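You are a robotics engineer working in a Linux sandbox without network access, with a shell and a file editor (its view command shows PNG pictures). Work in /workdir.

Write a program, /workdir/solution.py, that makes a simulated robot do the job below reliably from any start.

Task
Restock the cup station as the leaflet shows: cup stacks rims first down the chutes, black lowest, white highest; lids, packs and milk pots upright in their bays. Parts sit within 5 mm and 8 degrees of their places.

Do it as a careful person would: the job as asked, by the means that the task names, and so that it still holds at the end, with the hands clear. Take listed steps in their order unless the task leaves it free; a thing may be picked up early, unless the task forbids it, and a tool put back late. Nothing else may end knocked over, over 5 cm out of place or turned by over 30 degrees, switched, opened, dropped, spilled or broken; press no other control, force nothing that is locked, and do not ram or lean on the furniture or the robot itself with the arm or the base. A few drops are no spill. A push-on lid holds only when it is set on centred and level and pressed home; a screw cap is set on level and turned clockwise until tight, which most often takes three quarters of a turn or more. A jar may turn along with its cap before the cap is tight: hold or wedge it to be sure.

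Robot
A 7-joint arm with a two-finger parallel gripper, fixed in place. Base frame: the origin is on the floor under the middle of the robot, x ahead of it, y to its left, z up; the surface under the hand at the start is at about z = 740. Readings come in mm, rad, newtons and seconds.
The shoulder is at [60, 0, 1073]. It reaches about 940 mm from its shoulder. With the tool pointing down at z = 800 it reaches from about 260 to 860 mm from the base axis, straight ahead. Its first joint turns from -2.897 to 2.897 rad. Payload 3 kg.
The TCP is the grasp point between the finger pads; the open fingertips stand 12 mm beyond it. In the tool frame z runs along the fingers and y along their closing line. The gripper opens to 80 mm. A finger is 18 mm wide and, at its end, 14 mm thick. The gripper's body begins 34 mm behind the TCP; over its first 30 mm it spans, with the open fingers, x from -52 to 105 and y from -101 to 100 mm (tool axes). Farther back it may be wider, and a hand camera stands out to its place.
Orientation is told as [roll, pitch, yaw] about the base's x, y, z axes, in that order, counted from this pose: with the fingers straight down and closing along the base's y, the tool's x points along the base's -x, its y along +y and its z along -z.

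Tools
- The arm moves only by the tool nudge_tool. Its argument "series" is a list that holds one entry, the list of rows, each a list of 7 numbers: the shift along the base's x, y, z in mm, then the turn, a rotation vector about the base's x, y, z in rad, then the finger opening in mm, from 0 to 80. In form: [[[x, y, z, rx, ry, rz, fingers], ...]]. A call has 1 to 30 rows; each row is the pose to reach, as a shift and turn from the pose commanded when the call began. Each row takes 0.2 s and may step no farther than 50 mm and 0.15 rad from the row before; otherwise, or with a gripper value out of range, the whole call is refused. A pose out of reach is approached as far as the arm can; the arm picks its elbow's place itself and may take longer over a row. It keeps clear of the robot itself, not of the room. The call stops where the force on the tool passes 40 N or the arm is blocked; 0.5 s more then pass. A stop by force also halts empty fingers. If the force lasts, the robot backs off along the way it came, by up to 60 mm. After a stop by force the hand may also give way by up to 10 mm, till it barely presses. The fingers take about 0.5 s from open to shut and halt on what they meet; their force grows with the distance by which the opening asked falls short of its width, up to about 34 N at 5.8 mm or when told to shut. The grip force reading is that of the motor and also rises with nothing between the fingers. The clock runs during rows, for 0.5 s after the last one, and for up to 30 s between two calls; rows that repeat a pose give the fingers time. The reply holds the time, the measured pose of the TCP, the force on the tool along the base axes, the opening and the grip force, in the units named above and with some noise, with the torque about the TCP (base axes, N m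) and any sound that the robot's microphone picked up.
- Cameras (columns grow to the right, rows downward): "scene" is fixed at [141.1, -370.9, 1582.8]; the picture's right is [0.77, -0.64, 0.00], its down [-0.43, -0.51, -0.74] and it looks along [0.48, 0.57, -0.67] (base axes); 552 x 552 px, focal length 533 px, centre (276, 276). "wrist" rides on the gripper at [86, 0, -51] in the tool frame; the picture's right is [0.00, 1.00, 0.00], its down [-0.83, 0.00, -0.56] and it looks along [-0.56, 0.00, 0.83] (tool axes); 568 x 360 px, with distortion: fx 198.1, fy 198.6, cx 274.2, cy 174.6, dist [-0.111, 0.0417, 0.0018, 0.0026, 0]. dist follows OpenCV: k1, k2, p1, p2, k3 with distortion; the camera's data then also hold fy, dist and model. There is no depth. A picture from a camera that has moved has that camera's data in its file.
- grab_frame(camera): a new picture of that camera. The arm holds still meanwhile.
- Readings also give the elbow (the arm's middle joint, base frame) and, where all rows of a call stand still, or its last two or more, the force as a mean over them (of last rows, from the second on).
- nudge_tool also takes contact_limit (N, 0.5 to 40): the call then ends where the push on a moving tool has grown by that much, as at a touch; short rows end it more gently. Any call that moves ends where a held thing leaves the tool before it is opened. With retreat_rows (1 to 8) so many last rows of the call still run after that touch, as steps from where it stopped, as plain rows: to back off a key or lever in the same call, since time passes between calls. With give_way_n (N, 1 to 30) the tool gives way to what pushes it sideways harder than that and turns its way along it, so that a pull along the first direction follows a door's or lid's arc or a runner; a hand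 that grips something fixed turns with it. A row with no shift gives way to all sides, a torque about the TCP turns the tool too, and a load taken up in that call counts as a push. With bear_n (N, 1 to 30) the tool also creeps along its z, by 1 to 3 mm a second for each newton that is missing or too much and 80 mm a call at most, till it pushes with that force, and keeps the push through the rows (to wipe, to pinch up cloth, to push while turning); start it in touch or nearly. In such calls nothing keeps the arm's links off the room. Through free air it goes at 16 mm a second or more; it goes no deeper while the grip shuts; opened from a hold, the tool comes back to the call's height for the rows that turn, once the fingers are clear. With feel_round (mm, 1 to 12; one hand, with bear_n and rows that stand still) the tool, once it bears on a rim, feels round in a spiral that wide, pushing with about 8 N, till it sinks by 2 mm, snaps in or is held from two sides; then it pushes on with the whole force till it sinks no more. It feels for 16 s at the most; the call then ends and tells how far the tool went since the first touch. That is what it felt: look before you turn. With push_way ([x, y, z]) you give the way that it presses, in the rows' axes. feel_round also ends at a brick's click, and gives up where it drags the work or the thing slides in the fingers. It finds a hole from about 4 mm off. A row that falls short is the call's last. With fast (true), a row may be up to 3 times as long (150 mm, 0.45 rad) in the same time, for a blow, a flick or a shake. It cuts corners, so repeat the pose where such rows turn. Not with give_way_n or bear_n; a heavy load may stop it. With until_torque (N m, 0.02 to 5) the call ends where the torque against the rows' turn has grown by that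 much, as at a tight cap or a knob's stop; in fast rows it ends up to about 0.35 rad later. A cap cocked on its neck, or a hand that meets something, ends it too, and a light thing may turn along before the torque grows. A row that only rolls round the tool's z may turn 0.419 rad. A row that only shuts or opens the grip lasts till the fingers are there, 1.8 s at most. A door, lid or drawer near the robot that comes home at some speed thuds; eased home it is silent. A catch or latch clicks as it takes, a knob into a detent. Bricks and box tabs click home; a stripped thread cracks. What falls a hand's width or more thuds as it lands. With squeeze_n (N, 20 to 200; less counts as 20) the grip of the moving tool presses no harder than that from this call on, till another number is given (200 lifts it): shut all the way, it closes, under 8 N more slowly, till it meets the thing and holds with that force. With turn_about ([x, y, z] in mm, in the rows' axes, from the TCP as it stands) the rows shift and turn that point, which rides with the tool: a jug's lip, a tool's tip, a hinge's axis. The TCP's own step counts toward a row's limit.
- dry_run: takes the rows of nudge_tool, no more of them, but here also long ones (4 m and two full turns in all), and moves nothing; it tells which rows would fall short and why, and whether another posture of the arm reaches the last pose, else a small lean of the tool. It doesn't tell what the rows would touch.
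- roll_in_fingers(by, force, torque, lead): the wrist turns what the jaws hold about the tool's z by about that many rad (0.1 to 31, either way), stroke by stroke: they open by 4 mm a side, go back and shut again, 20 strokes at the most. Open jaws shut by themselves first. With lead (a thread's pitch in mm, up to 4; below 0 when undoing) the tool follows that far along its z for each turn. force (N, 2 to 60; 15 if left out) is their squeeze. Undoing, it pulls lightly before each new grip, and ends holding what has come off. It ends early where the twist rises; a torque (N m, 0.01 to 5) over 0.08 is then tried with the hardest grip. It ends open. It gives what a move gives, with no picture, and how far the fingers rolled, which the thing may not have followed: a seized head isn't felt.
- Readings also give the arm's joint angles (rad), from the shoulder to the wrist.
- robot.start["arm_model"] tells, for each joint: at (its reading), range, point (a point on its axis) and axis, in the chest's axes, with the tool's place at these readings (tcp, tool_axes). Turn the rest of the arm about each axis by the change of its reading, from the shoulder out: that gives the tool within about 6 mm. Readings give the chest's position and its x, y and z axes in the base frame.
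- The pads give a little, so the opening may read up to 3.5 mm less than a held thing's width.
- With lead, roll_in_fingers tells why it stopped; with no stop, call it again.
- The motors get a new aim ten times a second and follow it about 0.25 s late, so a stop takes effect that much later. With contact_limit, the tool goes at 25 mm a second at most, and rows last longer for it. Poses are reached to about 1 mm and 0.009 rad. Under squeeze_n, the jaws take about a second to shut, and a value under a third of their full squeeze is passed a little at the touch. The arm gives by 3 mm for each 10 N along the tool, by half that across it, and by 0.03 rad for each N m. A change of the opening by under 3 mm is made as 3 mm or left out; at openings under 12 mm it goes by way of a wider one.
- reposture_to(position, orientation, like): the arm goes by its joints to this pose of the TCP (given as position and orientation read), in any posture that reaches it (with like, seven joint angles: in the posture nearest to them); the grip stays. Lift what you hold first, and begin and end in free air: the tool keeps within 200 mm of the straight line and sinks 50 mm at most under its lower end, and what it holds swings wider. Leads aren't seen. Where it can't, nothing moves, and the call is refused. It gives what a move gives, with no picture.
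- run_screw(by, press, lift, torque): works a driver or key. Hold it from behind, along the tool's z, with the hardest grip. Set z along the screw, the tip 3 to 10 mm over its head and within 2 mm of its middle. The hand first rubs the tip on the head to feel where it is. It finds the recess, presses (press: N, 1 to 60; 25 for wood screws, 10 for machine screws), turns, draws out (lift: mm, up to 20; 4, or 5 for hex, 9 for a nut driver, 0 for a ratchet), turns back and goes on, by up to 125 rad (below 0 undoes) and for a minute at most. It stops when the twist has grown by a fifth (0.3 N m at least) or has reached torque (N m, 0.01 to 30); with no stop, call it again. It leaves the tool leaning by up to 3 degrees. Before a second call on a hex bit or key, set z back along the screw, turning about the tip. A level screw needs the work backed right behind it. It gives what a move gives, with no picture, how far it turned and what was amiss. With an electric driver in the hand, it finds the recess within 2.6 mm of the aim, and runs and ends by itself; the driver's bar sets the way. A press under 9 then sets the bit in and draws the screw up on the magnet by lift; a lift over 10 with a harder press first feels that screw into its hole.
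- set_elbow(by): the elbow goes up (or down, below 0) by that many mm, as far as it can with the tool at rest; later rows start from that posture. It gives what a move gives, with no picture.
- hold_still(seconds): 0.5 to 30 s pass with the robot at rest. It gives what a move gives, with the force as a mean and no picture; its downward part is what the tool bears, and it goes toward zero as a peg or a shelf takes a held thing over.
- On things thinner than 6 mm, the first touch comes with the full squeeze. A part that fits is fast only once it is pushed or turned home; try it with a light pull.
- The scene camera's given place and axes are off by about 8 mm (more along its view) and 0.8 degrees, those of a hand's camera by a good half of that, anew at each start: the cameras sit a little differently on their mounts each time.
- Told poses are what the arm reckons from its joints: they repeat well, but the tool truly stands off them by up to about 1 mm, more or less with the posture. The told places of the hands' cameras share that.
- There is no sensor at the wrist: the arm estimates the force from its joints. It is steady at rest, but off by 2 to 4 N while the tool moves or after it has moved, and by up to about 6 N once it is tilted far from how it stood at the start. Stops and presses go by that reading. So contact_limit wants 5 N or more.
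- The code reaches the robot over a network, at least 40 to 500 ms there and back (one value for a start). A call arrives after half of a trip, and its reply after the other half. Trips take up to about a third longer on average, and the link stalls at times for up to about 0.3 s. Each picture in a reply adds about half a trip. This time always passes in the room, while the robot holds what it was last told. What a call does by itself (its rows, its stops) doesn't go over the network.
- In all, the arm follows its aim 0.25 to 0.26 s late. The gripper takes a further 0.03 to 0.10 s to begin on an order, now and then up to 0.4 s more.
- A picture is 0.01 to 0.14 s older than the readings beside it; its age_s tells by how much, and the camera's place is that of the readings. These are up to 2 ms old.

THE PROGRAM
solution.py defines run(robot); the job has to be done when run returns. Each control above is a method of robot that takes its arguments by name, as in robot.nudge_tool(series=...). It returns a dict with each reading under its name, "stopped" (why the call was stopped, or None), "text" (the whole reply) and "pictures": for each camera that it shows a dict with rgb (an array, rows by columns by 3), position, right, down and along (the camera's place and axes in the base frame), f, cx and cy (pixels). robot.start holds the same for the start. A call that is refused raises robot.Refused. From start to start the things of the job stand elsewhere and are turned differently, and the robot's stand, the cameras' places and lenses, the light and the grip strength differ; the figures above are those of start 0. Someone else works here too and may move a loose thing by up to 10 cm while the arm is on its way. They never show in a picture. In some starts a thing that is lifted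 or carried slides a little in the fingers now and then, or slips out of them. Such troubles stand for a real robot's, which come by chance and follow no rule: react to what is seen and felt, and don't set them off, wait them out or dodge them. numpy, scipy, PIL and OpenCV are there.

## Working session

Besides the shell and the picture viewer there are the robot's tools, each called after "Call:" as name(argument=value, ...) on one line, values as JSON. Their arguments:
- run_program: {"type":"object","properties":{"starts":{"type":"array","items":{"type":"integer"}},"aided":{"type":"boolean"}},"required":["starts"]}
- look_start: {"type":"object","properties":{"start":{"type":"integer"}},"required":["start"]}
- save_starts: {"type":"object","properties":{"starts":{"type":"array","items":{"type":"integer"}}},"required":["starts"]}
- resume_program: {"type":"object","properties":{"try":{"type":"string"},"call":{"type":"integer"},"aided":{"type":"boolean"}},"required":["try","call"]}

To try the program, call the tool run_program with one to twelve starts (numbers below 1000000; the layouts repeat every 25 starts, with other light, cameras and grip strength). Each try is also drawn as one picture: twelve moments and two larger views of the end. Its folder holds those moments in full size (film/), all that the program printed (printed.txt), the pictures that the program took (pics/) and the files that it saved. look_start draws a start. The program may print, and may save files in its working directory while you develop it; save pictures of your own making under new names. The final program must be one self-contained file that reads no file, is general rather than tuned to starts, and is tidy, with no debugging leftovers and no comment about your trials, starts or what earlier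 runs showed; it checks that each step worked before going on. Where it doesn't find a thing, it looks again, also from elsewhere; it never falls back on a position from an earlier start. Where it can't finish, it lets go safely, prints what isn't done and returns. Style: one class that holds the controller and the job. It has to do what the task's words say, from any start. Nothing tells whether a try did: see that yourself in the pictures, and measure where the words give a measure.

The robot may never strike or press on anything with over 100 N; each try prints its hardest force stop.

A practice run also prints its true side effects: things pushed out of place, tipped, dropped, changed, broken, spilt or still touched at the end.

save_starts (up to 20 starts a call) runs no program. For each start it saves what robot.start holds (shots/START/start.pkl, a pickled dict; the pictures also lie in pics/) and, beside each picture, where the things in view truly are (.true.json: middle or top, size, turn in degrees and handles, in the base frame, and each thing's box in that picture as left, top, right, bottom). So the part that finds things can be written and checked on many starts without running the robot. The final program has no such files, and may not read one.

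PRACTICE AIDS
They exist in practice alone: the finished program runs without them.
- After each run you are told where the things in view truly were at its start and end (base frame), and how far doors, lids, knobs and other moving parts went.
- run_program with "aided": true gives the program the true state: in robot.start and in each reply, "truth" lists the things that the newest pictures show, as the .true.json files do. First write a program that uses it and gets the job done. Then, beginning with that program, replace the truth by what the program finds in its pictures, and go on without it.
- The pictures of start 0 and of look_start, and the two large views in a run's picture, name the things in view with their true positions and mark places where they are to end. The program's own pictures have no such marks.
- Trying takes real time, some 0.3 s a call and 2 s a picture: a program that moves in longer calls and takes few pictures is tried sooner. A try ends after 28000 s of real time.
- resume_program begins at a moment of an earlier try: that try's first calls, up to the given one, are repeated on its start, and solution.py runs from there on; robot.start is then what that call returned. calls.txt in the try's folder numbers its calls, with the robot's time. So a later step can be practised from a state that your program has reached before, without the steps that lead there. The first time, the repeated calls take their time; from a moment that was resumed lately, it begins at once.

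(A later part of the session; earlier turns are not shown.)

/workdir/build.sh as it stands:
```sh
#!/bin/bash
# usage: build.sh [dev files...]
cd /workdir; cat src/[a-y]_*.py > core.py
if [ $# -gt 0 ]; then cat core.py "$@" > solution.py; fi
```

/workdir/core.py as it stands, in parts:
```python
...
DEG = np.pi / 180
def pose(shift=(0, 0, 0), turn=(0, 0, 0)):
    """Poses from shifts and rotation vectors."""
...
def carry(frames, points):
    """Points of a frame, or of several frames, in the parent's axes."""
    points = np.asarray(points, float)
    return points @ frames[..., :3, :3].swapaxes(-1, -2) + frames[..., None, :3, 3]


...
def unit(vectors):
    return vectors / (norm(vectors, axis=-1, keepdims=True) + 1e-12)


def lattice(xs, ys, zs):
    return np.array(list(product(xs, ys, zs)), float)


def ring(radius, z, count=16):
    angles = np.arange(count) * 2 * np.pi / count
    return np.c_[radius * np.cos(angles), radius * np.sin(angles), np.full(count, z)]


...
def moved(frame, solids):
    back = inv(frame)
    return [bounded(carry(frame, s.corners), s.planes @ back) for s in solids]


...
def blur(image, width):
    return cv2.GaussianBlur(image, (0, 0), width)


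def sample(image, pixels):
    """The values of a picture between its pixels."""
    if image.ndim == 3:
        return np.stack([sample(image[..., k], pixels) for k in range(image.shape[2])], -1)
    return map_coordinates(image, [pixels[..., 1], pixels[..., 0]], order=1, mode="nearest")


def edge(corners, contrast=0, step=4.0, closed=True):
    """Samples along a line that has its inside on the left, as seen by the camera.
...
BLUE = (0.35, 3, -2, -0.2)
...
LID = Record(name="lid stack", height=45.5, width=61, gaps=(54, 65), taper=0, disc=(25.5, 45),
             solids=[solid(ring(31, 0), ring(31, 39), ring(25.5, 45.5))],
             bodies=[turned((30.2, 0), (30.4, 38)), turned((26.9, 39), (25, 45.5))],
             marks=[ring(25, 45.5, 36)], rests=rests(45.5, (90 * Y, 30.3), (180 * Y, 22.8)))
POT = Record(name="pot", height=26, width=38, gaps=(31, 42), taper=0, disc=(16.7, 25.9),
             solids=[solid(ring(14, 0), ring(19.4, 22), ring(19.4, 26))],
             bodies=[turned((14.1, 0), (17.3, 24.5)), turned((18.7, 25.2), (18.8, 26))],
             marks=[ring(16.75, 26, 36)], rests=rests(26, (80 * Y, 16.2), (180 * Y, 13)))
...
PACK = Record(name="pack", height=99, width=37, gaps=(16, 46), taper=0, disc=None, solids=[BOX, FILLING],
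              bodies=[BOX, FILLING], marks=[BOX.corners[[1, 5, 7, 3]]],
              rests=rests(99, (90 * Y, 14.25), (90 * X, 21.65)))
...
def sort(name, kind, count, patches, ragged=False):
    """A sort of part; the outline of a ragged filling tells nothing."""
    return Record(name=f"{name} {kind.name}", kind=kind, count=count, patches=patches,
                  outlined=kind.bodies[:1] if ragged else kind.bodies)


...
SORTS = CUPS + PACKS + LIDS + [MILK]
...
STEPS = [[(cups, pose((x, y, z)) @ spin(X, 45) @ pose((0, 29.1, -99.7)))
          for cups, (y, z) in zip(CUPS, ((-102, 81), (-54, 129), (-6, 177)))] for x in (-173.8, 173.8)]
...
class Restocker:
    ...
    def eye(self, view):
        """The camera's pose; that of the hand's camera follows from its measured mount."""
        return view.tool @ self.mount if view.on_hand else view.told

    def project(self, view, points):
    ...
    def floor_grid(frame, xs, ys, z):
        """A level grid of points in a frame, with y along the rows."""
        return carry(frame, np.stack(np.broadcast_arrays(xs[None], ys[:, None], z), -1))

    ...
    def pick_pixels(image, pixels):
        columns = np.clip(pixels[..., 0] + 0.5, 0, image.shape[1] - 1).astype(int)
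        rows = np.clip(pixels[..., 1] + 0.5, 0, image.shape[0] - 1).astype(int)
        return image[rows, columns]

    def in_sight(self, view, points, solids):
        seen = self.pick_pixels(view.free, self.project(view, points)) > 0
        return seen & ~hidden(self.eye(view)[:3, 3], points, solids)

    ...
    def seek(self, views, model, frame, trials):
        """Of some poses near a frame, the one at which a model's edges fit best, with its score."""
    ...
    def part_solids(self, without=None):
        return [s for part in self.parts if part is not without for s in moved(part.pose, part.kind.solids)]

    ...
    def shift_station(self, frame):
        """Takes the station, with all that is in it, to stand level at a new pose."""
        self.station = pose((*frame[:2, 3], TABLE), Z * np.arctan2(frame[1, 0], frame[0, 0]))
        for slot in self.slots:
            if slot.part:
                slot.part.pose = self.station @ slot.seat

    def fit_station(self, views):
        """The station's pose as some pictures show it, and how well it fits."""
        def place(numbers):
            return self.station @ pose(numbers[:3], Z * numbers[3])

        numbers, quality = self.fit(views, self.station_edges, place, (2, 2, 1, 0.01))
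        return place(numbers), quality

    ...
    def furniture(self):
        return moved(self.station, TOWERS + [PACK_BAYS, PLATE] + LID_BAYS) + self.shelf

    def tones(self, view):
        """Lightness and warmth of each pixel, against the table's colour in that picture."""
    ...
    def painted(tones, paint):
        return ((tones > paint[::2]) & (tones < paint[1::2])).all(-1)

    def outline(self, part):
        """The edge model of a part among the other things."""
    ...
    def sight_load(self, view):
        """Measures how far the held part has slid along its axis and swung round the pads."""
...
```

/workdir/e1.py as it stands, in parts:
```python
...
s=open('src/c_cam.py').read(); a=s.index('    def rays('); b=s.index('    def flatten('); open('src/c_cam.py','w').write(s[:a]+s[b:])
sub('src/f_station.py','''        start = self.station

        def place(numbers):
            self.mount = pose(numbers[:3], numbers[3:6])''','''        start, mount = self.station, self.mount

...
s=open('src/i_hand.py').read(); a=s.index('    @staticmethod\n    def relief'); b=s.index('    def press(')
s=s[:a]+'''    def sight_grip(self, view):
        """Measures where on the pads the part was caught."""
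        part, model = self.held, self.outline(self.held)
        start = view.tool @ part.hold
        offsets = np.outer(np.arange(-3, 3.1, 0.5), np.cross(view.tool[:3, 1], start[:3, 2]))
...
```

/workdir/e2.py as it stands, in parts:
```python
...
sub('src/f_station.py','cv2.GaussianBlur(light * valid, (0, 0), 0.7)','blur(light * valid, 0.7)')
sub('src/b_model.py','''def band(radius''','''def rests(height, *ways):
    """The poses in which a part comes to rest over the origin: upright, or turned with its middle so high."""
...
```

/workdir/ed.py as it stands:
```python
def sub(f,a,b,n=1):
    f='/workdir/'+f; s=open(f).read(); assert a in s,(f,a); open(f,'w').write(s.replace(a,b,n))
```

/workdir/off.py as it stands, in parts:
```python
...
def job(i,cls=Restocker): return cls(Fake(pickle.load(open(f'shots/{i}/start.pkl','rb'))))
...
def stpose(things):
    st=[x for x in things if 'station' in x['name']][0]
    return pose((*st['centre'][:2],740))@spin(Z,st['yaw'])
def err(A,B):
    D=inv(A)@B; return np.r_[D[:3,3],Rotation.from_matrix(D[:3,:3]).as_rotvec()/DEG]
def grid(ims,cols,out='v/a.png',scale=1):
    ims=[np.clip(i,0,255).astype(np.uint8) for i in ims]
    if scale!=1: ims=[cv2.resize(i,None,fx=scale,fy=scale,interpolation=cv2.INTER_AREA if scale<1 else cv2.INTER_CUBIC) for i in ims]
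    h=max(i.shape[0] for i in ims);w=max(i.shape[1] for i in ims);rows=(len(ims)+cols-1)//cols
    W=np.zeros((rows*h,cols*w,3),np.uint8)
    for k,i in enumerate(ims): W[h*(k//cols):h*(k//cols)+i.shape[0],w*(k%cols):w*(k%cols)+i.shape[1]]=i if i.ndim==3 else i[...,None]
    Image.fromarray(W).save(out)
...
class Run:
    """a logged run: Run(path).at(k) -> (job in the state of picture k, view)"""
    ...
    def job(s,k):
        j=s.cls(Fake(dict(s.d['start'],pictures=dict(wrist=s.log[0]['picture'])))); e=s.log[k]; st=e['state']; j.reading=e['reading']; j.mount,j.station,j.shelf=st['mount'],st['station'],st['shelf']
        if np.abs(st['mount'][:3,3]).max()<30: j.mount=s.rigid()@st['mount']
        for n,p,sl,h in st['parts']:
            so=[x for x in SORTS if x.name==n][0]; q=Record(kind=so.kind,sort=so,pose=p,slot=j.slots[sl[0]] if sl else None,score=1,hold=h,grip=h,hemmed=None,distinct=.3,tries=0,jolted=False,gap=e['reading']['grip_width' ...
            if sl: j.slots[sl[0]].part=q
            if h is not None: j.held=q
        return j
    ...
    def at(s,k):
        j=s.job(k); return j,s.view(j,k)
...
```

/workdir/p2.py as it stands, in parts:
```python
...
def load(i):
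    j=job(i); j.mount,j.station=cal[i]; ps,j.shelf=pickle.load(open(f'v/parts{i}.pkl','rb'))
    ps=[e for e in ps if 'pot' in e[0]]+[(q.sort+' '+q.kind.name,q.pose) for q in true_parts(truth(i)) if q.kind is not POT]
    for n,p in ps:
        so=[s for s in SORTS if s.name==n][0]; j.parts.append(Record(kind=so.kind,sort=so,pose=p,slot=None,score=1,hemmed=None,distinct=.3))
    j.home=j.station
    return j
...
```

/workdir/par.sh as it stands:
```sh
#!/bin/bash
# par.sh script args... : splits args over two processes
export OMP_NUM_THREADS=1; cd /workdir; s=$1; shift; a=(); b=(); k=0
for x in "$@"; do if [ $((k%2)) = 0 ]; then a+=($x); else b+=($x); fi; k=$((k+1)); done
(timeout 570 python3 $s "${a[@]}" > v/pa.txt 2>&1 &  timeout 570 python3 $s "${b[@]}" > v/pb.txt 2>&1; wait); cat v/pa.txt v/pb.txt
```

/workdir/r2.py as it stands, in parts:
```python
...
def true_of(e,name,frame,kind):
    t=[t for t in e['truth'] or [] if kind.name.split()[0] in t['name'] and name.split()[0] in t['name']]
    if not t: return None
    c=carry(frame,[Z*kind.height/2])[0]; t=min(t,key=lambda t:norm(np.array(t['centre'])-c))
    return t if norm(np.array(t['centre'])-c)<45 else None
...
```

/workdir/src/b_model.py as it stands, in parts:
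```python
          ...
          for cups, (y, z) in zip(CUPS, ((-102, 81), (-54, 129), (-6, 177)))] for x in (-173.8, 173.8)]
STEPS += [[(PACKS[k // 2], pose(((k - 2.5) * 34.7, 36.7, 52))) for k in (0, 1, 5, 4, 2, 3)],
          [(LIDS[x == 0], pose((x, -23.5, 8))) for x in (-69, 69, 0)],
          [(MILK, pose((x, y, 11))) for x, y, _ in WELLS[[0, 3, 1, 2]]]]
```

View /workdir/v/a.png

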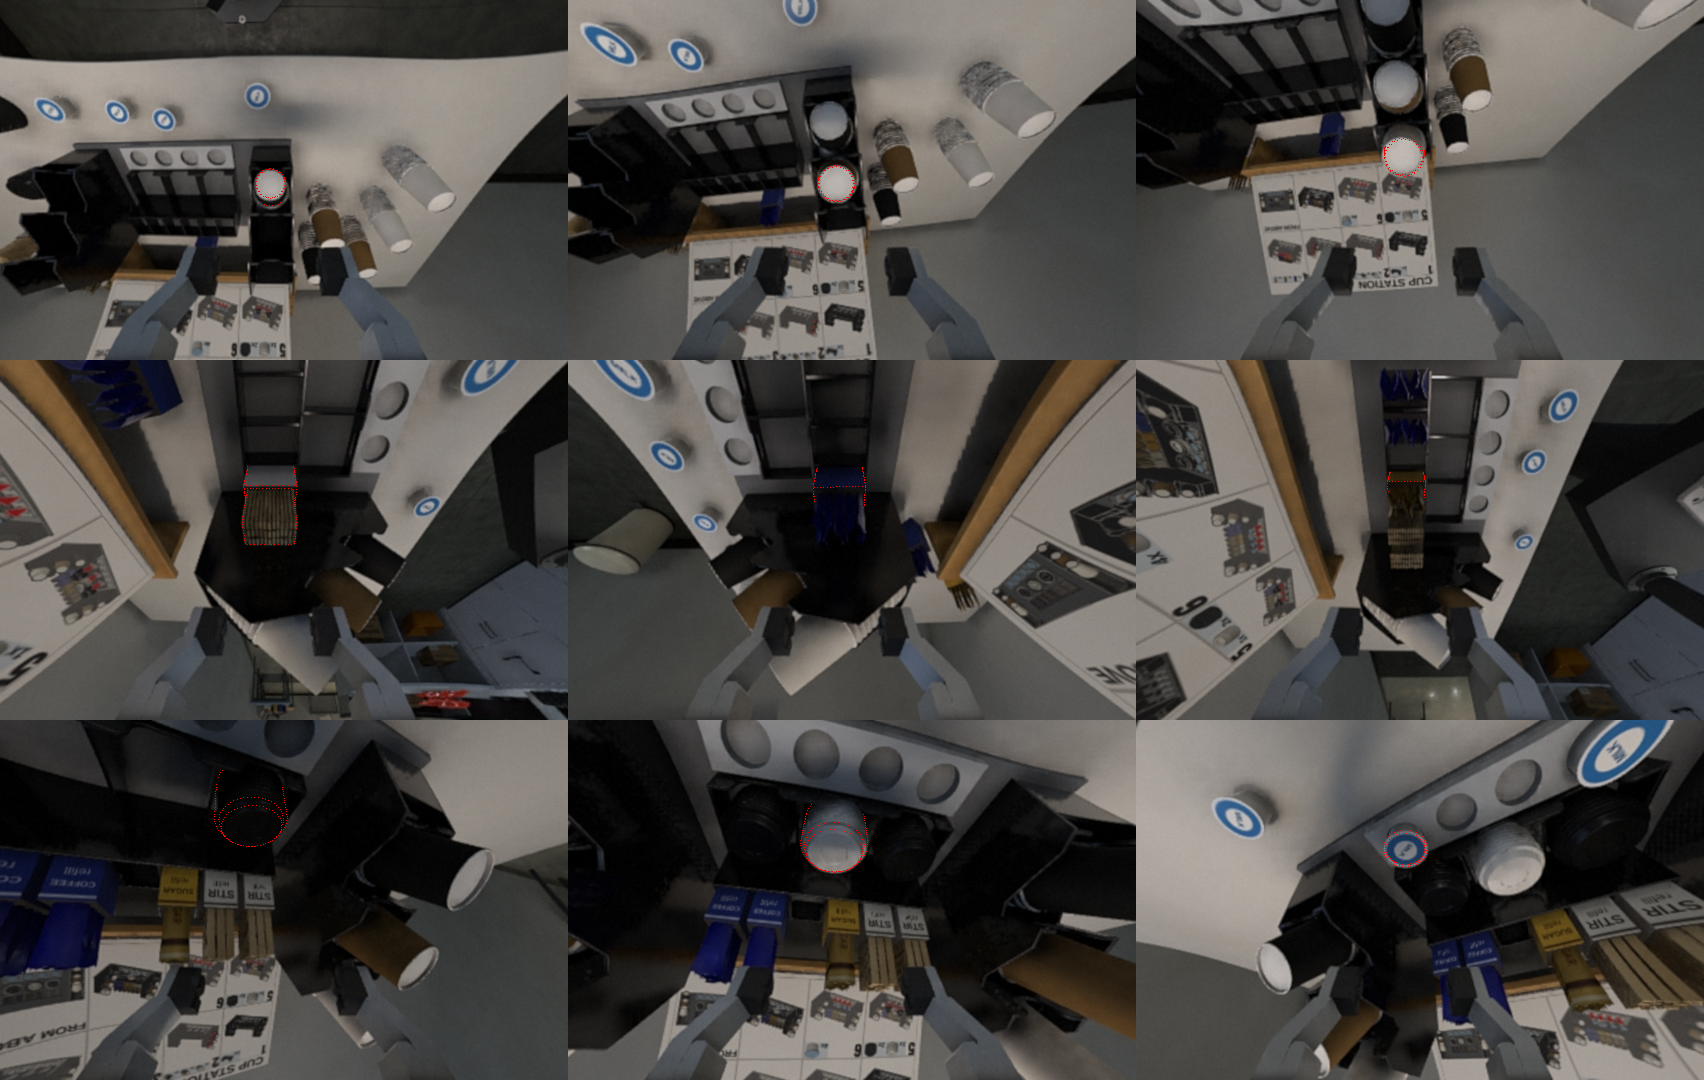

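```bash
cd /workdir; cat > s5.py <<'E'
from off import *
import collections
R=collections.defaultdict(list)
for n in sys.argv[1:]:
    r=Run(n); last={}
    for k,e in enumerate(r.log):
        st=[t for t in e['truth'] or [] if 'station' in t['name']]
        if not st: continue
        S=stpose(e['truth']); S2=e['state']['station']
        for name,p,sl,h in e['state']['parts']:
            if sl:
                so=[s for s in SORTS if s.name==name][0]; seat=sum(STEPS,[])[sl[0]][1]; c=carry(S2@seat,[Z*so.kind.height/2])[0]
                T=[t for t in e['truth'] if so.kind.name.split()[0] in t['name'] and norm(np.array(t['centre'])-c)<12]
                if T: last[sl[0]]=(carry(inv(S2@seat),[T[0]['centre']])[0]-Z*so.kind.height/2,T[0]['tilt'],err(S,S2)[[0,1,5]],np.array(st[0]['centre'])[2])
    for k,x in last.items(): R[k].append(x)
    print(n,list(last.values())[-1][2:] if last else '')
for k in sorted(R): print(k,' '.join(f"({x[0][0]:.1f},{x[0][1]:.1f},{x[0][2]:.1f})t{x[1]}" for x in R[k]))
E
python3 s5.py 011_start1 012_start13 012_start15 012_start22 012_start23 013_start6 013_start7 013_start8 013_start9; cat start0/pics/000_wrist.json | head -c 600; ls start0/pics; python3 -c "
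import json; t=json.load(open('/workdir/shots/1/pics/000_scene.true.json')); print(t.keys()); print([x for x in t['things'] if 'station' in x['name'] or 'lid' in x['name']][:2])"
```

```text
011_start1 (array([-0.37,  1.18, -0.01]), np.float64(837.0))
012_start13 (array([ 0.22,  1.09, -0.53]), np.float64(837.0))
012_start15 (array([-1.24,  0.11,  0.36]), np.float64(837.0))
012_start22 (array([-1.18,  0.29,  0.11]), np.float64(837.0))
012_start23 (array([-1.33, -1.11, -0.34]), np.float64(837.0))
013_start6 (array([-0.08, -0.24, -0.01]), np.float64(837.0))
013_start7 (array([ 0.63,  0.42, -0.17]), np.float64(837.0))
013_start8 (array([ 0.04, -0.97, -0.02]), np.float64(837.0))
013_start9 (array([-0.05, -0.25,  0.01]), np.float64(837.0))
0 (0.2,0.4,1.0)t45 (0.2,0.2,1.3)t45 (0.7,2.7,0.2)t45 (0.9,2.7,0.1)t45 (1.0,2.1,0.8)t45 (0.6,2.7,0.2)t45 (0.3,1.4,0.1)t45 (-0.2,2.9,-0.1)t45
1 (-1.7,0.4,1.0)t45 (0.0,0.2,1.2)t45 (1.0,1.3,0.1)t45 (1.0,0.8,0.7)t45 (-0.1,1.5,-0.1)t45 (0.2,1.4,0.1)t45 (-1.1,1.5,-0.1)t45
2 (-0.5,-1.0,1.0)t45 (1.9,-0.9,0.9)t45 (0.9,0.0,0.0)t45 (1.0,-0.1,0.1)t45 (0.1,0.2,-0.1)t45 (2.7,-0.1,0.1)t45 (1.1,-0.1,0.1)t45 (-1.1,0.8,-0.8)t45
3 (0.6,1.2,1.6)t45 (0.6,1.6,1.3)t45 (-0.7,1.6,2.7)t51 (0.9,2.7,0.1)t45 (-0.6,2.6,-1.1)t45
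4 (0.8,0.5,0.9)t45 (0.5,0.9,0.5)t45 (2.2,1.2,0.3)t45 (0.2,1.6,-0.1)t45 (-0.6,1.6,-0.2)t45
5 (-2.0,-0.9,1.0)t45 (0.2,0.0,1.4)t46 (0.2,0.6,0.8)t47 (-1.3,0.5,-0.4)t45
6 (-3.5,-0.5,1.5)t6 (1.2,-0.2,-0.5)t0 (1.5,1.5,-0.5)t0 (-0.2,1.0,-0.5)t0 (-1.0,0.6,-0.5)t0 (0.4,1.0,-0.5)t0 (0.8,1.6,-0.5)t0
7 (-0.9,0.3,-0.5)t0 (1.8,1.2,-0.5)t0 (0.5,2.4,-0.5)t0 (0.3,1.7,-0.5)t0 (-0.3,2.4,-0.5)t0 (0.1,2.6,-0.5)t0
8 (-0.4,-1.1,-0.5)t0 (1.4,1.3,-0.5)t0 (1.7,1.0,-0.5)t0 (-0.5,1.1,-0.5)t0 (0.2,1.8,-0.5)t0 (0.3,1.5,-0.5)t0
9 (1.1,1.0,-0.5)t0 (-1.8,2.0,-0.5)t0 (-0.5,1.8,-0.5)t0 (-1.0,0.5,-0.5)t0
10 (0.1,-0.2,-0.5)t0 (0.4,0.1,-0.5)t0 (2.1,0.9,-0.5)t0 (0.4,1.7,-0.5)t0 (-0.4,0.8,-0.5)t0 (-1.1,2.4,-0.5)t0 (-0.6,1.6,-0.5)t0
11 (0.3,1.8,-0.5)t0 (-0.3,0.5,-0.5)t0
12 (-2.5,1.6,0.2)t0 (-0.4,1.8,0.2)t0 (-1.6,3.9,0.2)t0 (-2.6,3.9,0.2)t0 (-1.7,4.6,0.2)t0 (-1.0,3.8,0.3)t0
13 (1.7,1.5,0.2)t0 (3.7,1.6,0.2)t0 (1.1,3.2,0.2)t0 (1.4,2.3,0.2)t0 (1.7,4.7,0.2)t0 (2.0,3.7,0.3)t0
14 (-1.5,-0.9,0.2)t0 (0.1,2.5,0.2)t0 (-1.6,1.1,0.2)t0 (-0.0,1.8,0.2)t0 (0.0,1.7,0.3)t0
15 (-0.1,-0.8,0.0)t0
16 (0.2,2.1,0.0)t0
17 (-1.2,2.7,0.0)t0
{"position": [251.9, 303.5, 1156.3], "right": [-0.0017, 1.0, 0.0008], "down": [0.8267, 0.001, 0.5627], "along": [0.5627, 0.0017, -0.8267], "f": 198.1, "cx": 274.2, "cy": 174.6, "fy": 198.6, "dist": [-0.111, 0.0417, 0.0018, 0.0026, 0], "model": "radial", "age_s": 0.021}000_scene.json
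000_scene.png
000_wrist.json
000_wrist.png
dict_keys(['time_s', 'things'])
[{'name': 'cup station', 'centre': [531.0, 269.0, 837.0], 'size': [420.0, 222.0, 194.0], 'yaw': -91.0, 'tilt': 0, 'foot_top_z': [740.0, 934.0], 'box': [156, 173, 349, 351]}, {'name': 'black espresso lid stack', 'centre': [363.0, -140.0, 763.0], 'size': [61.0, 61.0, 46.0], 'yaw': -98.0, 'tilt': 0, 'foot_top_z': [740.0, 785.0], 'box': [398, 219, 423, 244]}]
```

View /workdir/start0/pics/000_wrist.png

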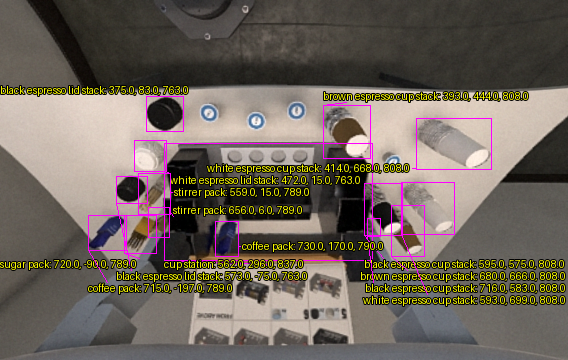

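```bash
cd /workdir; cat > s6.py <<'E'
from r2 import *
for n in sys.argv[1:]:
    r=Run(n); done=set()
    for k,e in enumerate(r.log):
        new=[(nm,sl[0]) for nm,p,sl,h in e['state']['parts'] if sl and sl[0] not in done]; done|={x[1] for x in new}
        for nm,i in new:
            if 'lid' not in nm: continue
            kk=max(q for q in range(k) if any(h is not None for *_,h in r.log[q]['state']['parts']))
            j,v=r.at(kk); S=j.fit_station([v])[0]; seat=S@j.slots[i].seat; j.sight_load(v); F=inv(seat)@j.held.pose
            T=true_of(r.log[kk],nm,j.held.pose,LID); j2,v2=r.at(k); S2=j2.fit_station([v2])[0]; T2=true_of(r.log[k],nm,S2@j.slots[i].seat,LID)
            tl=inv(seat)@v.tool
            print(n[4:],i,'foot',F[:3,3].round(1),'axis',(F[:2,2]/DEG).round(),'truec',carry(inv(seat),[T['centre']])[0].round(1) if T else None,'end',carry(inv(S2@j.slots[i].seat),[T2['centre']])[0].round(1) if T2 else None,'tool y',tl[:3,1].round(1),'z',tl[:3,2].round(1))
E
python3 s6.py 012_start13 012_start15 013_start6 013_start7 013_start8 013_start9
```

```text
start13 12 foot [-1.   0.6 23.6] axis [ 11. -10.] truec [ 3.4 -3.8 46. ] end [-1.7  3.  22.2] tool y [-0.9 -0.3  0.1] z [-0.3  0.5 -0.8]
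start13 13 foot [ 0.9  2.3 24.1] axis [-11. -11.] truec [-2.9 -3.  46.1] end [ 1.9  2.  23. ] tool y [-0.9  0.4 -0.1] z [ 0.3  0.5 -0.8]
start13 14 foot [-0.3  0.8 27.2] axis [-0.  0.] truec [ 0.2  2.1 50.1] end [-0.7 -0.1 22.3] tool y [-1. -0. -0.] z [-0.   0.3 -1. ]
start15 12 foot [-0.9  0.1 23.9] axis [ 8. -8.] truec [ 2.7 -2.2 46.4] end [-0.6  1.5 22.7] tool y [-0.9 -0.4  0.1] z [-0.3  0.4 -0.9]
start15 13 foot [-0.1  1.3 24.8] axis [-11. -12.] truec [-5.2 -2.8 48.9] end [ 2.3  1.3 22.4] tool y [ 0.9 -0.4  0.1] z [ 0.4  0.6 -0.7]
start6 12 foot [-1.3 -0.6 64.4] axis [ 10. -10.] truec [ 3.1 -2.4 86.3] end [-1.5  4.1 22.6] tool y [-0.9 -0.4  0.1] z [-0.3  0.5 -0.8]
start6 13 foot [ 0.6 -0.4 64.6] axis [-10. -10.] truec [-3.6 -3.2 86.8] end [ 0.5  2.1 22.6] tool y [-0.9  0.4 -0.1] z [ 0.3  0.5 -0.8]
start6 14 foot [ 0.2 -0.5 68.7] axis [ 1. -1.] truec [ 1.2  1.2 91.2] end [ 0.3  2.  22.5] tool y [-1.  -0.2 -0. ] z [-0.1  0.3 -0.9]
start7 12 foot [-0.8 -0.4 65.3] axis [ 8. -8.] truec [ 2.9 -2.2 87.3] end [-1.4  4.2 22.7] tool y [-0.9 -0.4  0.1] z [-0.3  0.5 -0.8]
start7 13 foot [ 2.2  0.6 64.5] axis [-11. -11.] truec [-2.7 -3.7 86.1] end [ 1.9  1.5 22.5] tool y [ 0.9 -0.4  0.1] z [ 0.4  0.6 -0.7]
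start7 14 foot [ 1.3  0.8 68.9] axis [-0. -0.] truec [ 1.7  3.  91.3] end [-0.3  1.2 22.7] tool y [-1.  -0.2 -0. ] z [-0.1  0.3 -0.9]
start8 12 foot [-0.4 -0.3 64.7] axis [ 11. -11.] truec [ 3.  -2.4 86.3] end [-1.8  4.1 23. ] tool y [-0.9 -0.3  0.1] z [-0.3  0.5 -0.8]
start8 13 foot [-0.  -0.3 65.1] axis [-8. -8.] truec [-2.  -1.2 88. ] end [ 1.3  3.8 23. ] tool y [-0.9  0.4 -0.1] z [ 0.3  0.4 -0.9]
start8 14 foot [-1.9  0.3 68.7] axis [-0. -0.] truec [-1.5  1.1 91.5] end [ 0.   1.1 22.5] tool y [-1. -0. -0.] z [ 0.   0.3 -0.9]
start9 12 foot [-0.7  0.6 64.7] axis [ 11. -11.] truec [ 3.5 -3.  86. ] end [-0.7  3.8 22.7] tool y [-0.9 -0.4  0.1] z [-0.3  0.5 -0.8]
start9 13 foot [ 0.7  1.5 63.8] axis [-12. -13.] truec [-5.  -5.  84.2] end [ 2.1  3.3 22.4] tool y [ 0.9 -0.4  0.1] z [ 0.4  0.7 -0.6]
start9 14 foot [ 0.7 -1.  61. ] axis [-0.  0.] truec [ 0.6 -0.2 83.1] end [ 0.4  1.1 22.7] tool y [-1.  -0.2 -0. ] z [-0.1  0.3 -0.9]
```

```bash
cd /workdir; ls -t v | head -60 | tr '\n' ' '; cat lf.py | head -30; ls runs/00[4-8]*/pics | head -50 | tr '\n' ' '
```

```text
a.png pb.txt pa.txt q11_011_start1.pkl q11_012_start2.pkl p1a.txt p1b.txt parts24.pkl parts12.pkl parts23.pkl parts11.pkl parts22.pkl parts10.pkl parts21.pkl parts9.pkl parts20.pkl parts8.pkl parts19.pkl parts7.pkl parts18.pkl parts6.pkl parts17.pkl parts5.pkl parts16.pkl parts4.pkl parts15.pkl parts3.pkl parts14.pkl parts2.pkl parts13.pkl parts1.pkl l1 b.png from off import *
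fs=sorted(glob.glob('runs/005_start0/pics/*wrist.png'))
grid([up(np.array(Image.open(f).convert('RGB'))) for f in fs[1:13]],4,scale=0.6)
print(fs[1:13])
runs/004_start0/pics: 000_scene.json 000_scene.png 000_wrist.json 000_wrist.png 002_wrist.json 002_wrist.png  runs/005_start0/pics: 000_scene.json 000_scene.png 000_wrist.json 000_wrist.png 002_wrist.json 002_wrist.png 004_wrist.json 004_wrist.png 007_wrist.json 007_wrist.png 010_wrist.json 010_wrist.png 012_wrist.json 012_wrist.png 014_wrist.json 014_wrist.png 017_wrist.json 017_wrist.png 019_wrist.json 019_wrist.png 021_wrist.json 021_wrist.png 024_wrist.json 024_wrist.png 026_wrist.json 026_wrist.png 028_wrist.json 028_wrist.png 031_wrist.json 031_wrist.png 034_wrist.json 034_wrist.png 036_wrist.json 036_wrist.png 039_scene.json 039_scene.png  runs/006_start0/pics: 000_scene.json 000_scene.png 000_wrist.json 
```

```bash
cd /workdir; cat > s7.py <<'E'
from off import *
C=[]
for n in ['013_start6','013_start7','013_start8','013_start9']:
    r=Run(n)
    for k,e in enumerate(r.log):
        if k<16: continue
        sh=e['state']['shelf']; L=sh[1].corners[:4]; c=L[0]+.85*(L[1]-L[0])+.25*(L[3]-L[0]); p=e['picture']; d=c-np.array(p['position']); N=unit(np.cross(L[1]-L[0],L[3]-L[0]))
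        cs=unit(d)@np.array(p['along'])
        if cs>.6 and abs(unit(d)@np.array(p['down']))<.55: C.append((norm(d)*cs**1.3/abs(unit(d)@N)**.7,n,k))
C.sort(); ims=[]
for _,n,k in C[:4]:
    r=Run(n); j,v=r.at(k); L=j.shelf[1].corners[:4]; a=unit(L[1]-L[0]); b=unit(L[3]-L[0])
    u=np.arange(290,430,.2); w=np.arange(130,20,-.2); G=L[0]+u[None,:,None]*a+w[:,None,None]*b
    ims.append(cv2.remap(v.rgb,j.project(v,G).astype(np.float32),None,cv2.INTER_CUBIC)); ims[-1]=255*(ims[-1].clip(0)/ims[-1].max())**.6; print(_,n,k)
grid(ims,2)
E
python3 s7.py
```

```text
157.19491200183083 013_start9 143
157.19739711050593 013_start9 141
171.283780440377 013_start6 85
173.18313643582118 013_start6 83
```

View /workdir/v/a.png

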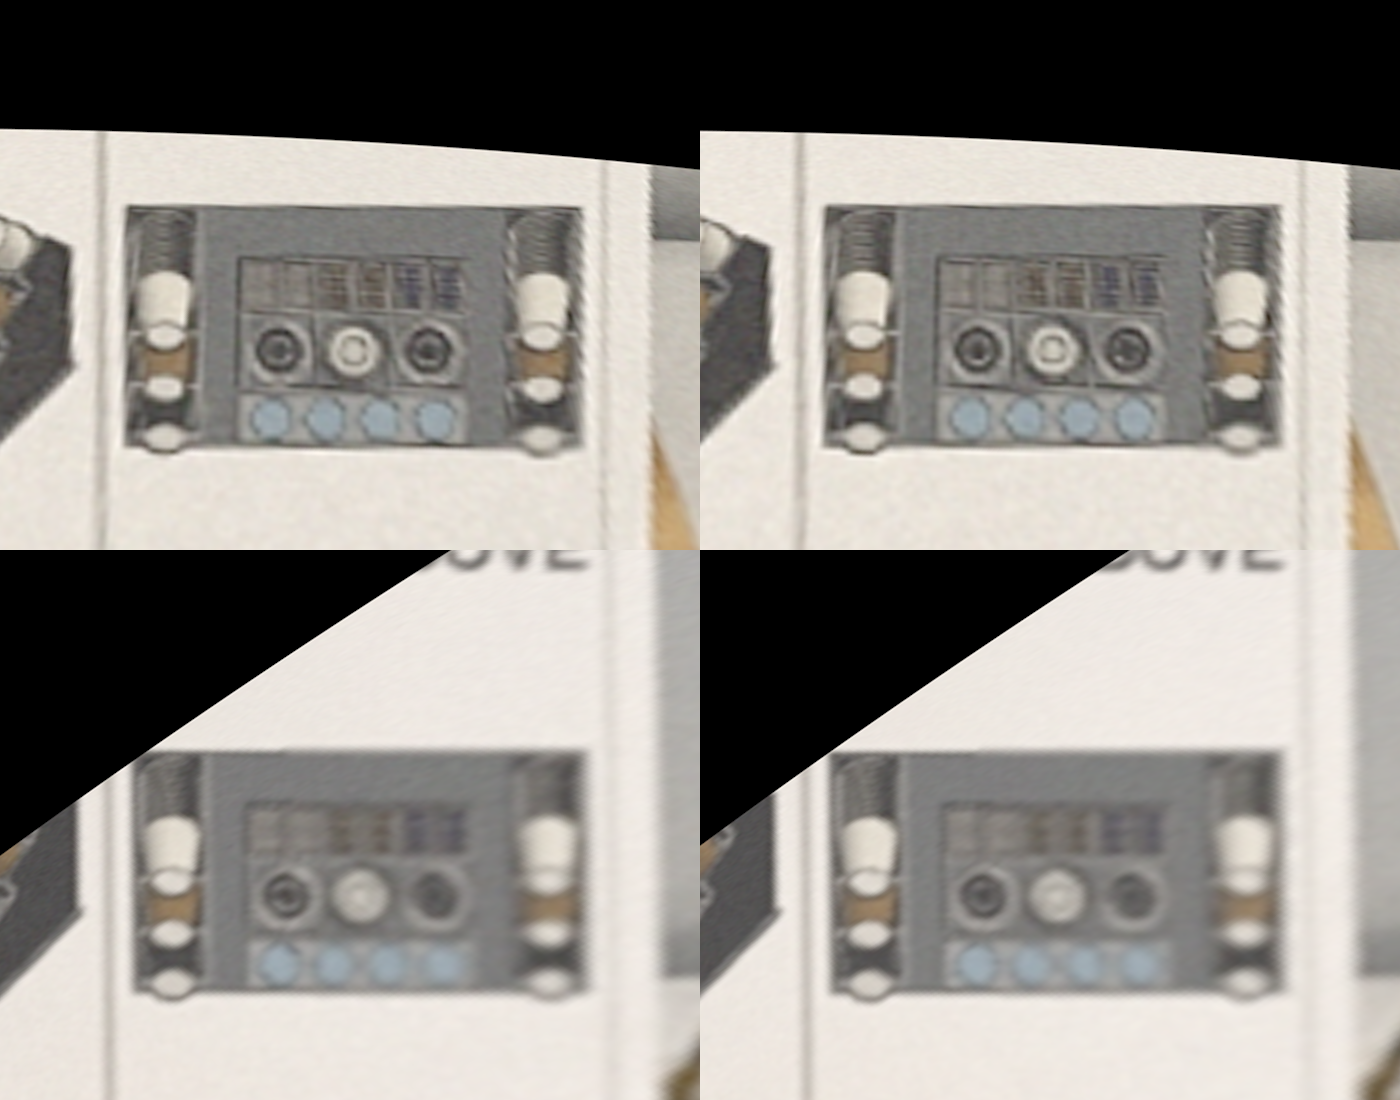

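```bash
cd /workdir; python3 - <<'E'
from ed import sub
sub('src/b_model.py','pose((x, -23.5, 8))) for x in (-69, 69, 0)','pose((x, -22.8, 8))) for x in (-69.5, 69.5, 0)')
sub('src/b_model.py','34.7, 36.7, 52)','34.7, 37, 52)')
E
./build.sh; cat > s8.py <<'E'
from off import *
import collections
P=collections.defaultdict(list); N=collections.defaultdict(list)
sh=np.arange(-3,3.1,1); S=pose(lattice(sh,sh,[0]))
for n in sys.argv[1:]:
    r=Run(n)
    for k,e in enumerate(r.log):
        tag=e['tag'].split()
        if not(tag[0]=='put' or tag[0]=='look_at' and (k<7 or k==len(r.log)-1 or k%4==0)): continue
        j,v=r.at(k)
        if k<15: j.mount=r.job(16).mount; j.station=r.job(16).station; j.shelf=r.job(16).shelf
        if j.held: continue
        F,q=j.fit_station([v])
        if q<.4: continue
        j.shift_station(F)
        for i,sl in enumerate(j.slots):
            p=sl.part or Record(kind=sl.sort.kind,sort=sl.sort,pose=j.station@sl.seat)
            m=j.outline(p); n_=len(m(v,p.pose))
            if n_<30 or norm(j.eye(v)[:3,3]-p.pose[:3,3])>400: continue
            (P if sl.part else N)[sl.sort.name].append(j.seek([v],m,p.pose,p.pose@S)[0])
for s in SORTS: print(f'{s.name:18}',len(P[s.name]),np.percentile(P[s.name] or [0],[0,5,25,50]),'   empty',len(N[s.name]),np.percentile(N[s.name] or [0],[50,75,95,100]))
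E
./par.sh s8.py 013_start6 013_start7 013_start8 013_start9
```

```text
black cup stack    29 [0.66 0.67 0.72 0.76]    empty 26 [0.12 0.15 0.2  0.3 ]
brown cup stack    25 [0.3  0.36 0.71 0.79]    empty 25 [0.12 0.22 0.3  0.4 ]
white cup stack    19 [0.49 0.6  0.71 0.75]    empty 20 [0.24 0.38 0.45 0.49]
stirrer pack       47 [0.39 0.53 0.59 0.64]    empty 31 [0.11 0.19 0.4  0.53]
sugar pack         22 [0.49 0.56 0.6  0.64]    empty 59 [0.21 0.41 0.69 0.76]
coffee pack        30 [0.5  0.53 0.64 0.67]    empty 39 [0.15 0.25 0.6  0.82]
black lid stack    30 [0.18 0.2  0.27 0.34]    empty 51 [0.27 0.34 0.43 0.5 ]
white lid stack    12 [0.71 0.74 0.79 0.83]    empty 33 [0.32 0.39 0.44 0.46]
milk pot           28 [0.87 0.89 0.92 0.93]    empty 135 [0.59 0.7  0.83 0.89]
black cup stack    22 [0.56 0.62 0.71 0.76]    empty 32 [0.13 0.26 0.6  0.67]
brown cup stack    26 [0.35 0.66 0.72 0.78]    empty 35 [0.11 0.18 0.26 0.31]
white cup stack    20 [0.58 0.63 0.75 0.8 ]    empty 28 [0.17 0.29 0.44 0.45]
stirrer pack       49 [0.32 0.52 0.6  0.67]    empty 39 [0.12 0.2  0.56 0.6 ]
sugar pack         24 [0.38 0.49 0.57 0.66]    empty 55 [0.24 0.39 0.69 0.95]
coffee pack        30 [0.53 0.54 0.56 0.61]    empty 27 [0.18 0.35 0.64 0.69]
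black lid stack    30 [0.13 0.16 0.3  0.42]    empty 54 [0.27 0.34 0.44 0.6 ]
white lid stack    12 [0.73 0.73 0.75 0.81]    empty 33 [0.28 0.36 0.49 0.51]
milk pot           27 [0.64 0.85 0.9  0.92]    empty 125 [0.58 0.71 0.83 0.91]
```

```bash
cd /workdir; cat > s9.py <<'E'
from off import *
ims=[]
for n in ['013_start6','013_start7','013_start8','013_start9']:
    r=Run(n); ks=[k for k,e in enumerate(r.log) if e['tag'].split()[0]=='put' and any(sl==[12] for _,_,sl,_ in e['state']['parts'])][:2]+[4,len(r.log)-1]
    for k in ks:
        j,v=r.at(k)
        if k<15: j.mount=r.job(16).mount; j.station=r.job(16).station
        G=j.floor_grid(j.station,np.arange(-120,120,.5),np.arange(40,-120,-.5),53.)
        im=cv2.remap(v.rgb,j.project(v,G).astype(np.float32),None,cv2.INTER_CUBIC); ims.append(255*(im.clip(0)/90).clip(0,1)**.6)
grid(ims,4,scale=.9)
E
python3 s9.py
```

```text
(no output)
```

View /workdir/v/a.png

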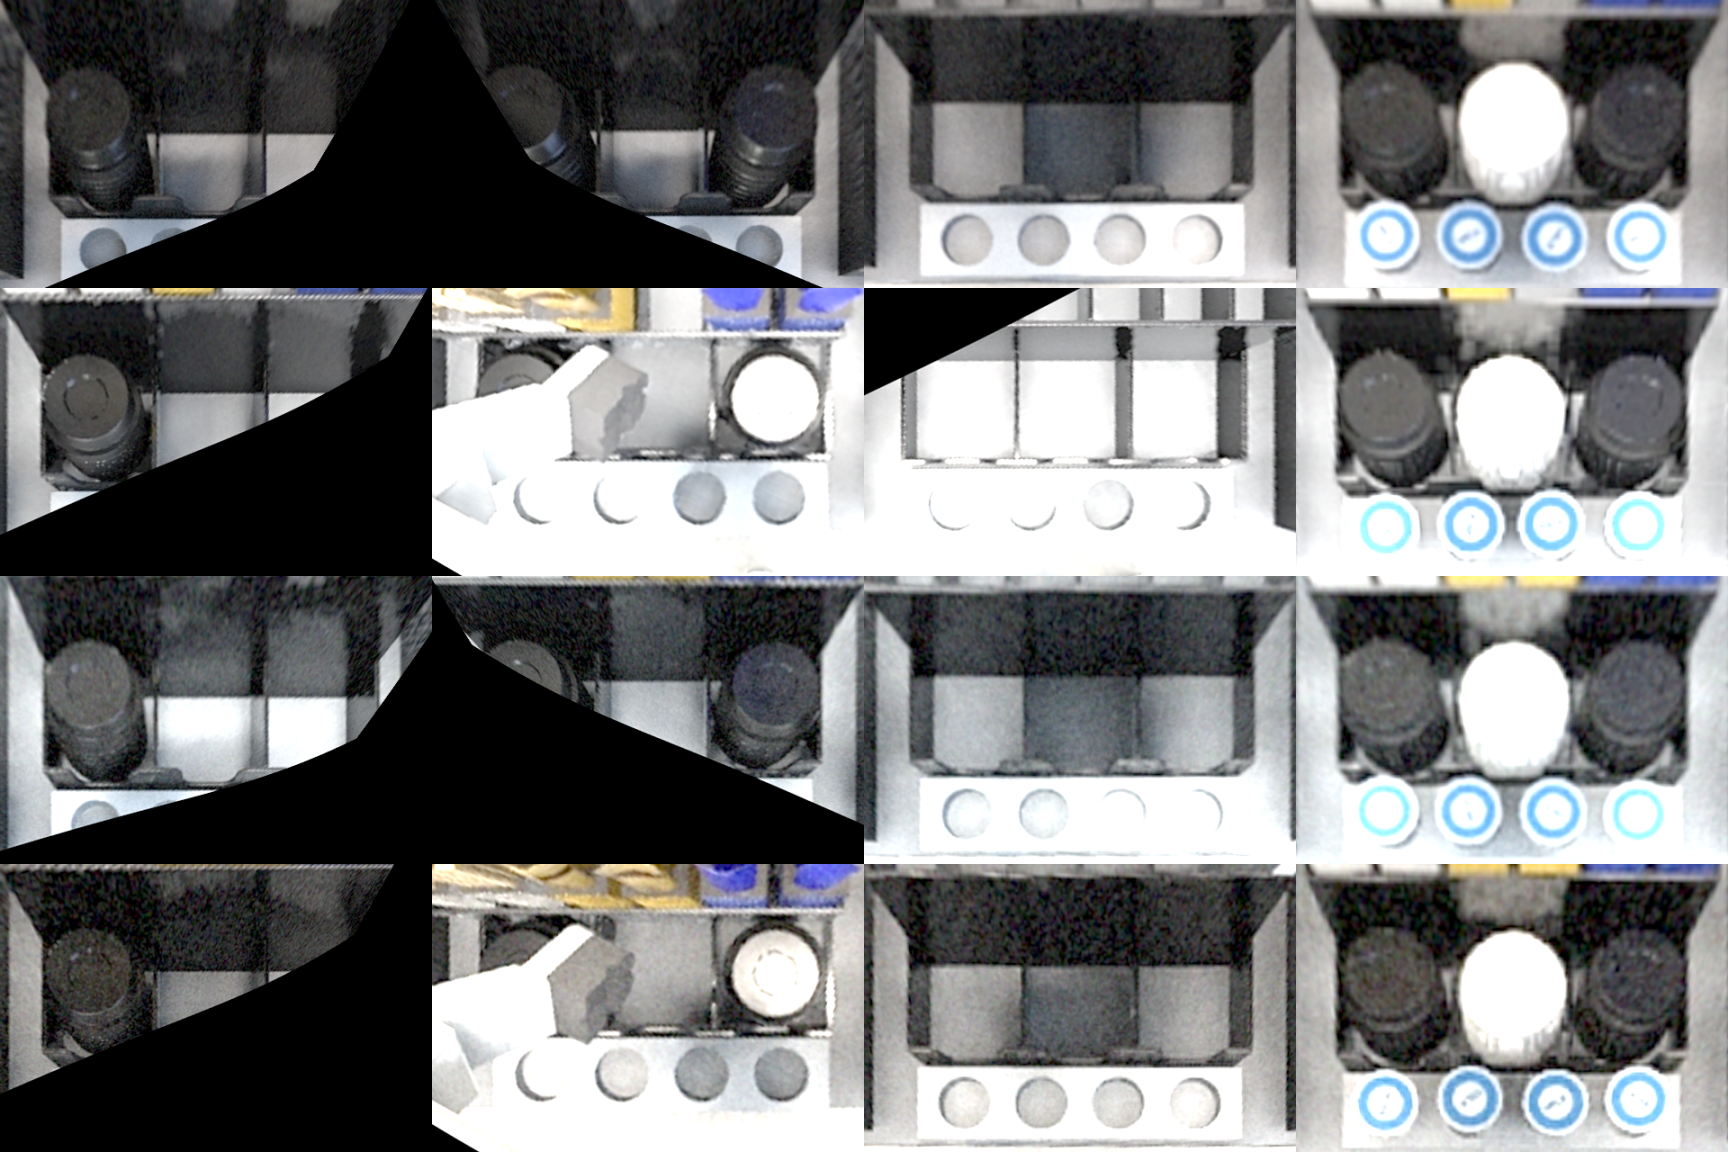

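```bash
cd /workdir; cat > s8.py <<'E'
from off import *
import collections
P=collections.defaultdict(list); N=collections.defaultdict(list)
sh=np.arange(-4,4.1,1); S=pose(lattice(sh,sh,[0]))
def score(j,p,v):
    others=j.furniture()+j.part_solids(p); eye=j.eye(v)[:3,3]
    if p.kind is PACK:
        pts=carry(p.pose,lattice((-5,0,5),(-12,-4,4,12),(80,90))); pts=pts[j.in_sight(v,pts,others)]
        if len(pts)<8: return None
        return j.painted(j.pick_pixels(j.tones(v),j.project(v,pts)),p.sort.patches[-1][1]).mean()
    e=edge(p.kind.marks[0],1 if p.kind is not POT else -1,2); e=e[j.in_sight(v,carry(p.pose,e[:,:3]),others)]
    if len(e)<30 or (unit(eye-p.pose[:3,3]-p.pose[:3,2]*p.kind.height)@p.pose[:3,2])<.4: return None
    sc,F=j.seek([v],lambda *a:e,p.pose,p.pose@S)
    if p.kind is POT: sc*=j.painted(j.pick_pixels(j.tones(v),j.project(v,carry(F,ring(14,26)))),BLUE).mean()
    return sc
for n in sys.argv[1:]:
    r=Run(n)
    for k,e in enumerate(r.log):
        tag=e['tag'].split()
        if not(tag[0]=='put' or tag[0]=='look_at' and (k<7 or k==len(r.log)-1 or k%4==0)): continue
        j,v=r.at(k)
        if k<15: j.mount=r.job(16).mount; j.station=r.job(16).station; j.shelf=r.job(16).shelf
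        if j.held: continue
        F,q=j.fit_station([v])
        if q<.4: continue
        j.shift_station(F)
        for i,sl in enumerate(j.slots):
            p=sl.part or Record(kind=sl.sort.kind,sort=sl.sort,pose=j.station@sl.seat)
            if norm(j.eye(v)[:3,3]-p.pose[:3,3])>400: continue
            x=score(j,p,v)
            if x is not None: (P if sl.part else N)[sl.sort.name].append(x)
for s in SORTS: print(f'{s.name:18}',len(P[s.name]),np.percentile(P[s.name] or [0],[0,5,25,50]),'   empty',len(N[s.name]),np.percentile(N[s.name] or [0],[50,75,95,100]))
E
./par.sh s8.py 013_start6 013_start7 013_start8 013_start9
```

```text
black cup stack    14 [0.42 0.46 0.64 0.74]    empty 16 [0.07 0.12 0.22 0.31]
brown cup stack    13 [0.68 0.69 0.73 0.94]    empty 18 [0.1  0.21 0.31 0.48]
white cup stack    9 [0.74 0.75 0.78 0.87]    empty 14 [0.17 0.32 0.43 0.45]
stirrer pack       45 [0.   0.08 0.56 0.83]    empty 27 [0. 0. 0. 0.]
sugar pack         25 [0.   0.01 0.25 0.88]    empty 56 [0.   0.   0.26 0.5 ]
coffee pack        39 [0.   0.04 0.73 1.  ]    empty 39 [0.   0.   0.89 1.  ]
black lid stack    30 [0.07 0.11 0.18 0.23]    empty 51 [0.16 0.29 0.38 0.4 ]
white lid stack    12 [0.66 0.66 0.85 0.88]    empty 33 [0.26 0.38 0.45 0.51]
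milk pot           28 [0.42 0.57 0.85 0.91]    empty 130 [0.   0.   0.2  0.44]
black cup stack    11 [0.48 0.49 0.51 0.75]    empty 15 [0.14 0.17 0.42 0.52]
brown cup stack    17 [0.66 0.68 0.79 0.91]    empty 15 [0.05 0.11 0.24 0.27]
white cup stack    8 [0.77 0.77 0.79 0.83]    empty 19 [0.13 0.19 0.32 0.33]
stirrer pack       48 [0.   0.   0.45 0.72]    empty 38 [0.   0.   0.   0.04]
sugar pack         27 [0.   0.   0.23 0.88]    empty 57 [0.   0.   0.3  0.62]
coffee pack        40 [0.04 0.04 0.91 1.  ]    empty 29 [0.   0.   0.   0.79]
black lid stack    29 [0.11 0.12 0.22 0.31]    empty 52 [0.14 0.29 0.41 0.53]
white lid stack    12 [0.62 0.69 0.78 0.84]    empty 33 [0.21 0.34 0.46 0.49]
milk pot           27 [0.   0.15 0.76 0.92]    empty 117 [0.   0.   0.   0.81]
```

```bash
cd /workdir; python3 - <<'E'
s=open('s8.py').read(); a=s.index('def score'); b=s.index('for n in sys')
s=s[:a]+'''def score(j,p,v):
    others=j.furniture()+j.part_solids(p); eye=j.eye(v)[:3,3]; k=p.kind
    if unit(eye-carry(p.pose,[Z*k.height])[0])@p.pose[:3,2]<.4: return None
    if k is PACK or k is POT:
        pts=carry(p.pose,lattice((-5,0,5),(-12,-4,4,12),(85,92)) if k is PACK else ring(14,26,24)); pts=pts[j.in_sight(v,pts,others+moved(j.station,[]))]
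        if len(pts)<12: return None
        t=j.pick_pixels(j.tones(v),j.project(v,pts)); w=t[:,1]-np.median(j.pick_pixels(j.tones(v),j.project(v,carry(j.station,lattice((-123,123),(-100,-60,-20),[7]))))[:,1])*0
        paint=p.sort.patches[-1][1]
        return (w*np.sign(paint[2])>abs(paint[2] if paint[2]>0 else paint[3])).mean()
    r,z=k.disc; inner,outer=ring(r-3.5,z,24),ring(r+3.5,z,24); ok=j.in_sight(v,carry(p.pose,outer),others)
    if ok.sum()<18: return None
    g=blur(v.grey,1.2); a,b=(sample(g,j.project(v,carry(p.pose@S,x[ok]))) for x in (inner,outer))
    return (a>1.1*b+.5).mean(1).max()
'''+s[b:]
open('s8.py','w').write(s)
E
./par.sh s8.py 013_start6 013_start7 013_start8 013_start9
```

```text
black cup stack    14 [0.5  0.55 0.69 0.98]    empty 14 [0.31 0.38 0.49 0.54]
brown cup stack    12 [0.92 0.94 1.   1.  ]    empty 15 [0.42 0.52 0.6  0.75]
white cup stack    6 [0.92 0.94 1.   1.  ]    empty 10 [0.71 0.79 0.88 0.92]
stirrer pack       21 [1. 1. 1. 1.]    empty 25 [0.   0.   0.03 0.17]
sugar pack         9 [0.71 0.74 0.88 0.92]    empty 50 [0.   0.   0.   0.67]
coffee pack        16 [0.75 0.88 0.96 1.  ]    empty 36 [0.   0.   0.97 1.  ]
black lid stack    28 [0.67 0.68 0.75 0.79]    empty 47 [0.5  0.62 0.79 0.96]
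white lid stack    12 [0.92 0.94 1.   1.  ]    empty 28 [0.58 0.76 0.9  1.  ]
milk pot           28 [1. 1. 1. 1.]    empty 131 [0.   0.   0.79 1.  ]
black cup stack    10 [0.62 0.64 0.77 0.94]    empty 14 [0.31 0.46 0.67 0.75]
brown cup stack    14 [0.92 0.94 1.   1.  ]    empty 11 [0.38 0.48 0.56 0.58]
white cup stack    7 [0.96 0.96 0.96 1.  ]    empty 14 [0.45 0.66 0.81 0.83]
stirrer pack       36 [0.17 0.97 1.   1.  ]    empty 37 [0.   0.   0.02 0.59]
sugar pack         20 [0.54 0.54 0.91 0.96]    empty 54 [0.   0.   0.39 0.58]
coffee pack        31 [0.88 0.96 1.   1.  ]    empty 26 [0.   0.   0.   0.83]
black lid stack    27 [0.53 0.67 0.73 0.83]    empty 44 [0.5  0.64 0.78 1.  ]
white lid stack    11 [0.96 0.96 0.98 1.  ]    empty 23 [0.62 0.75 0.83 0.88]
milk pot           27 [0.6 1.  1.  1. ]    empty 118 [0.   0.   0.18 1.  ]
```

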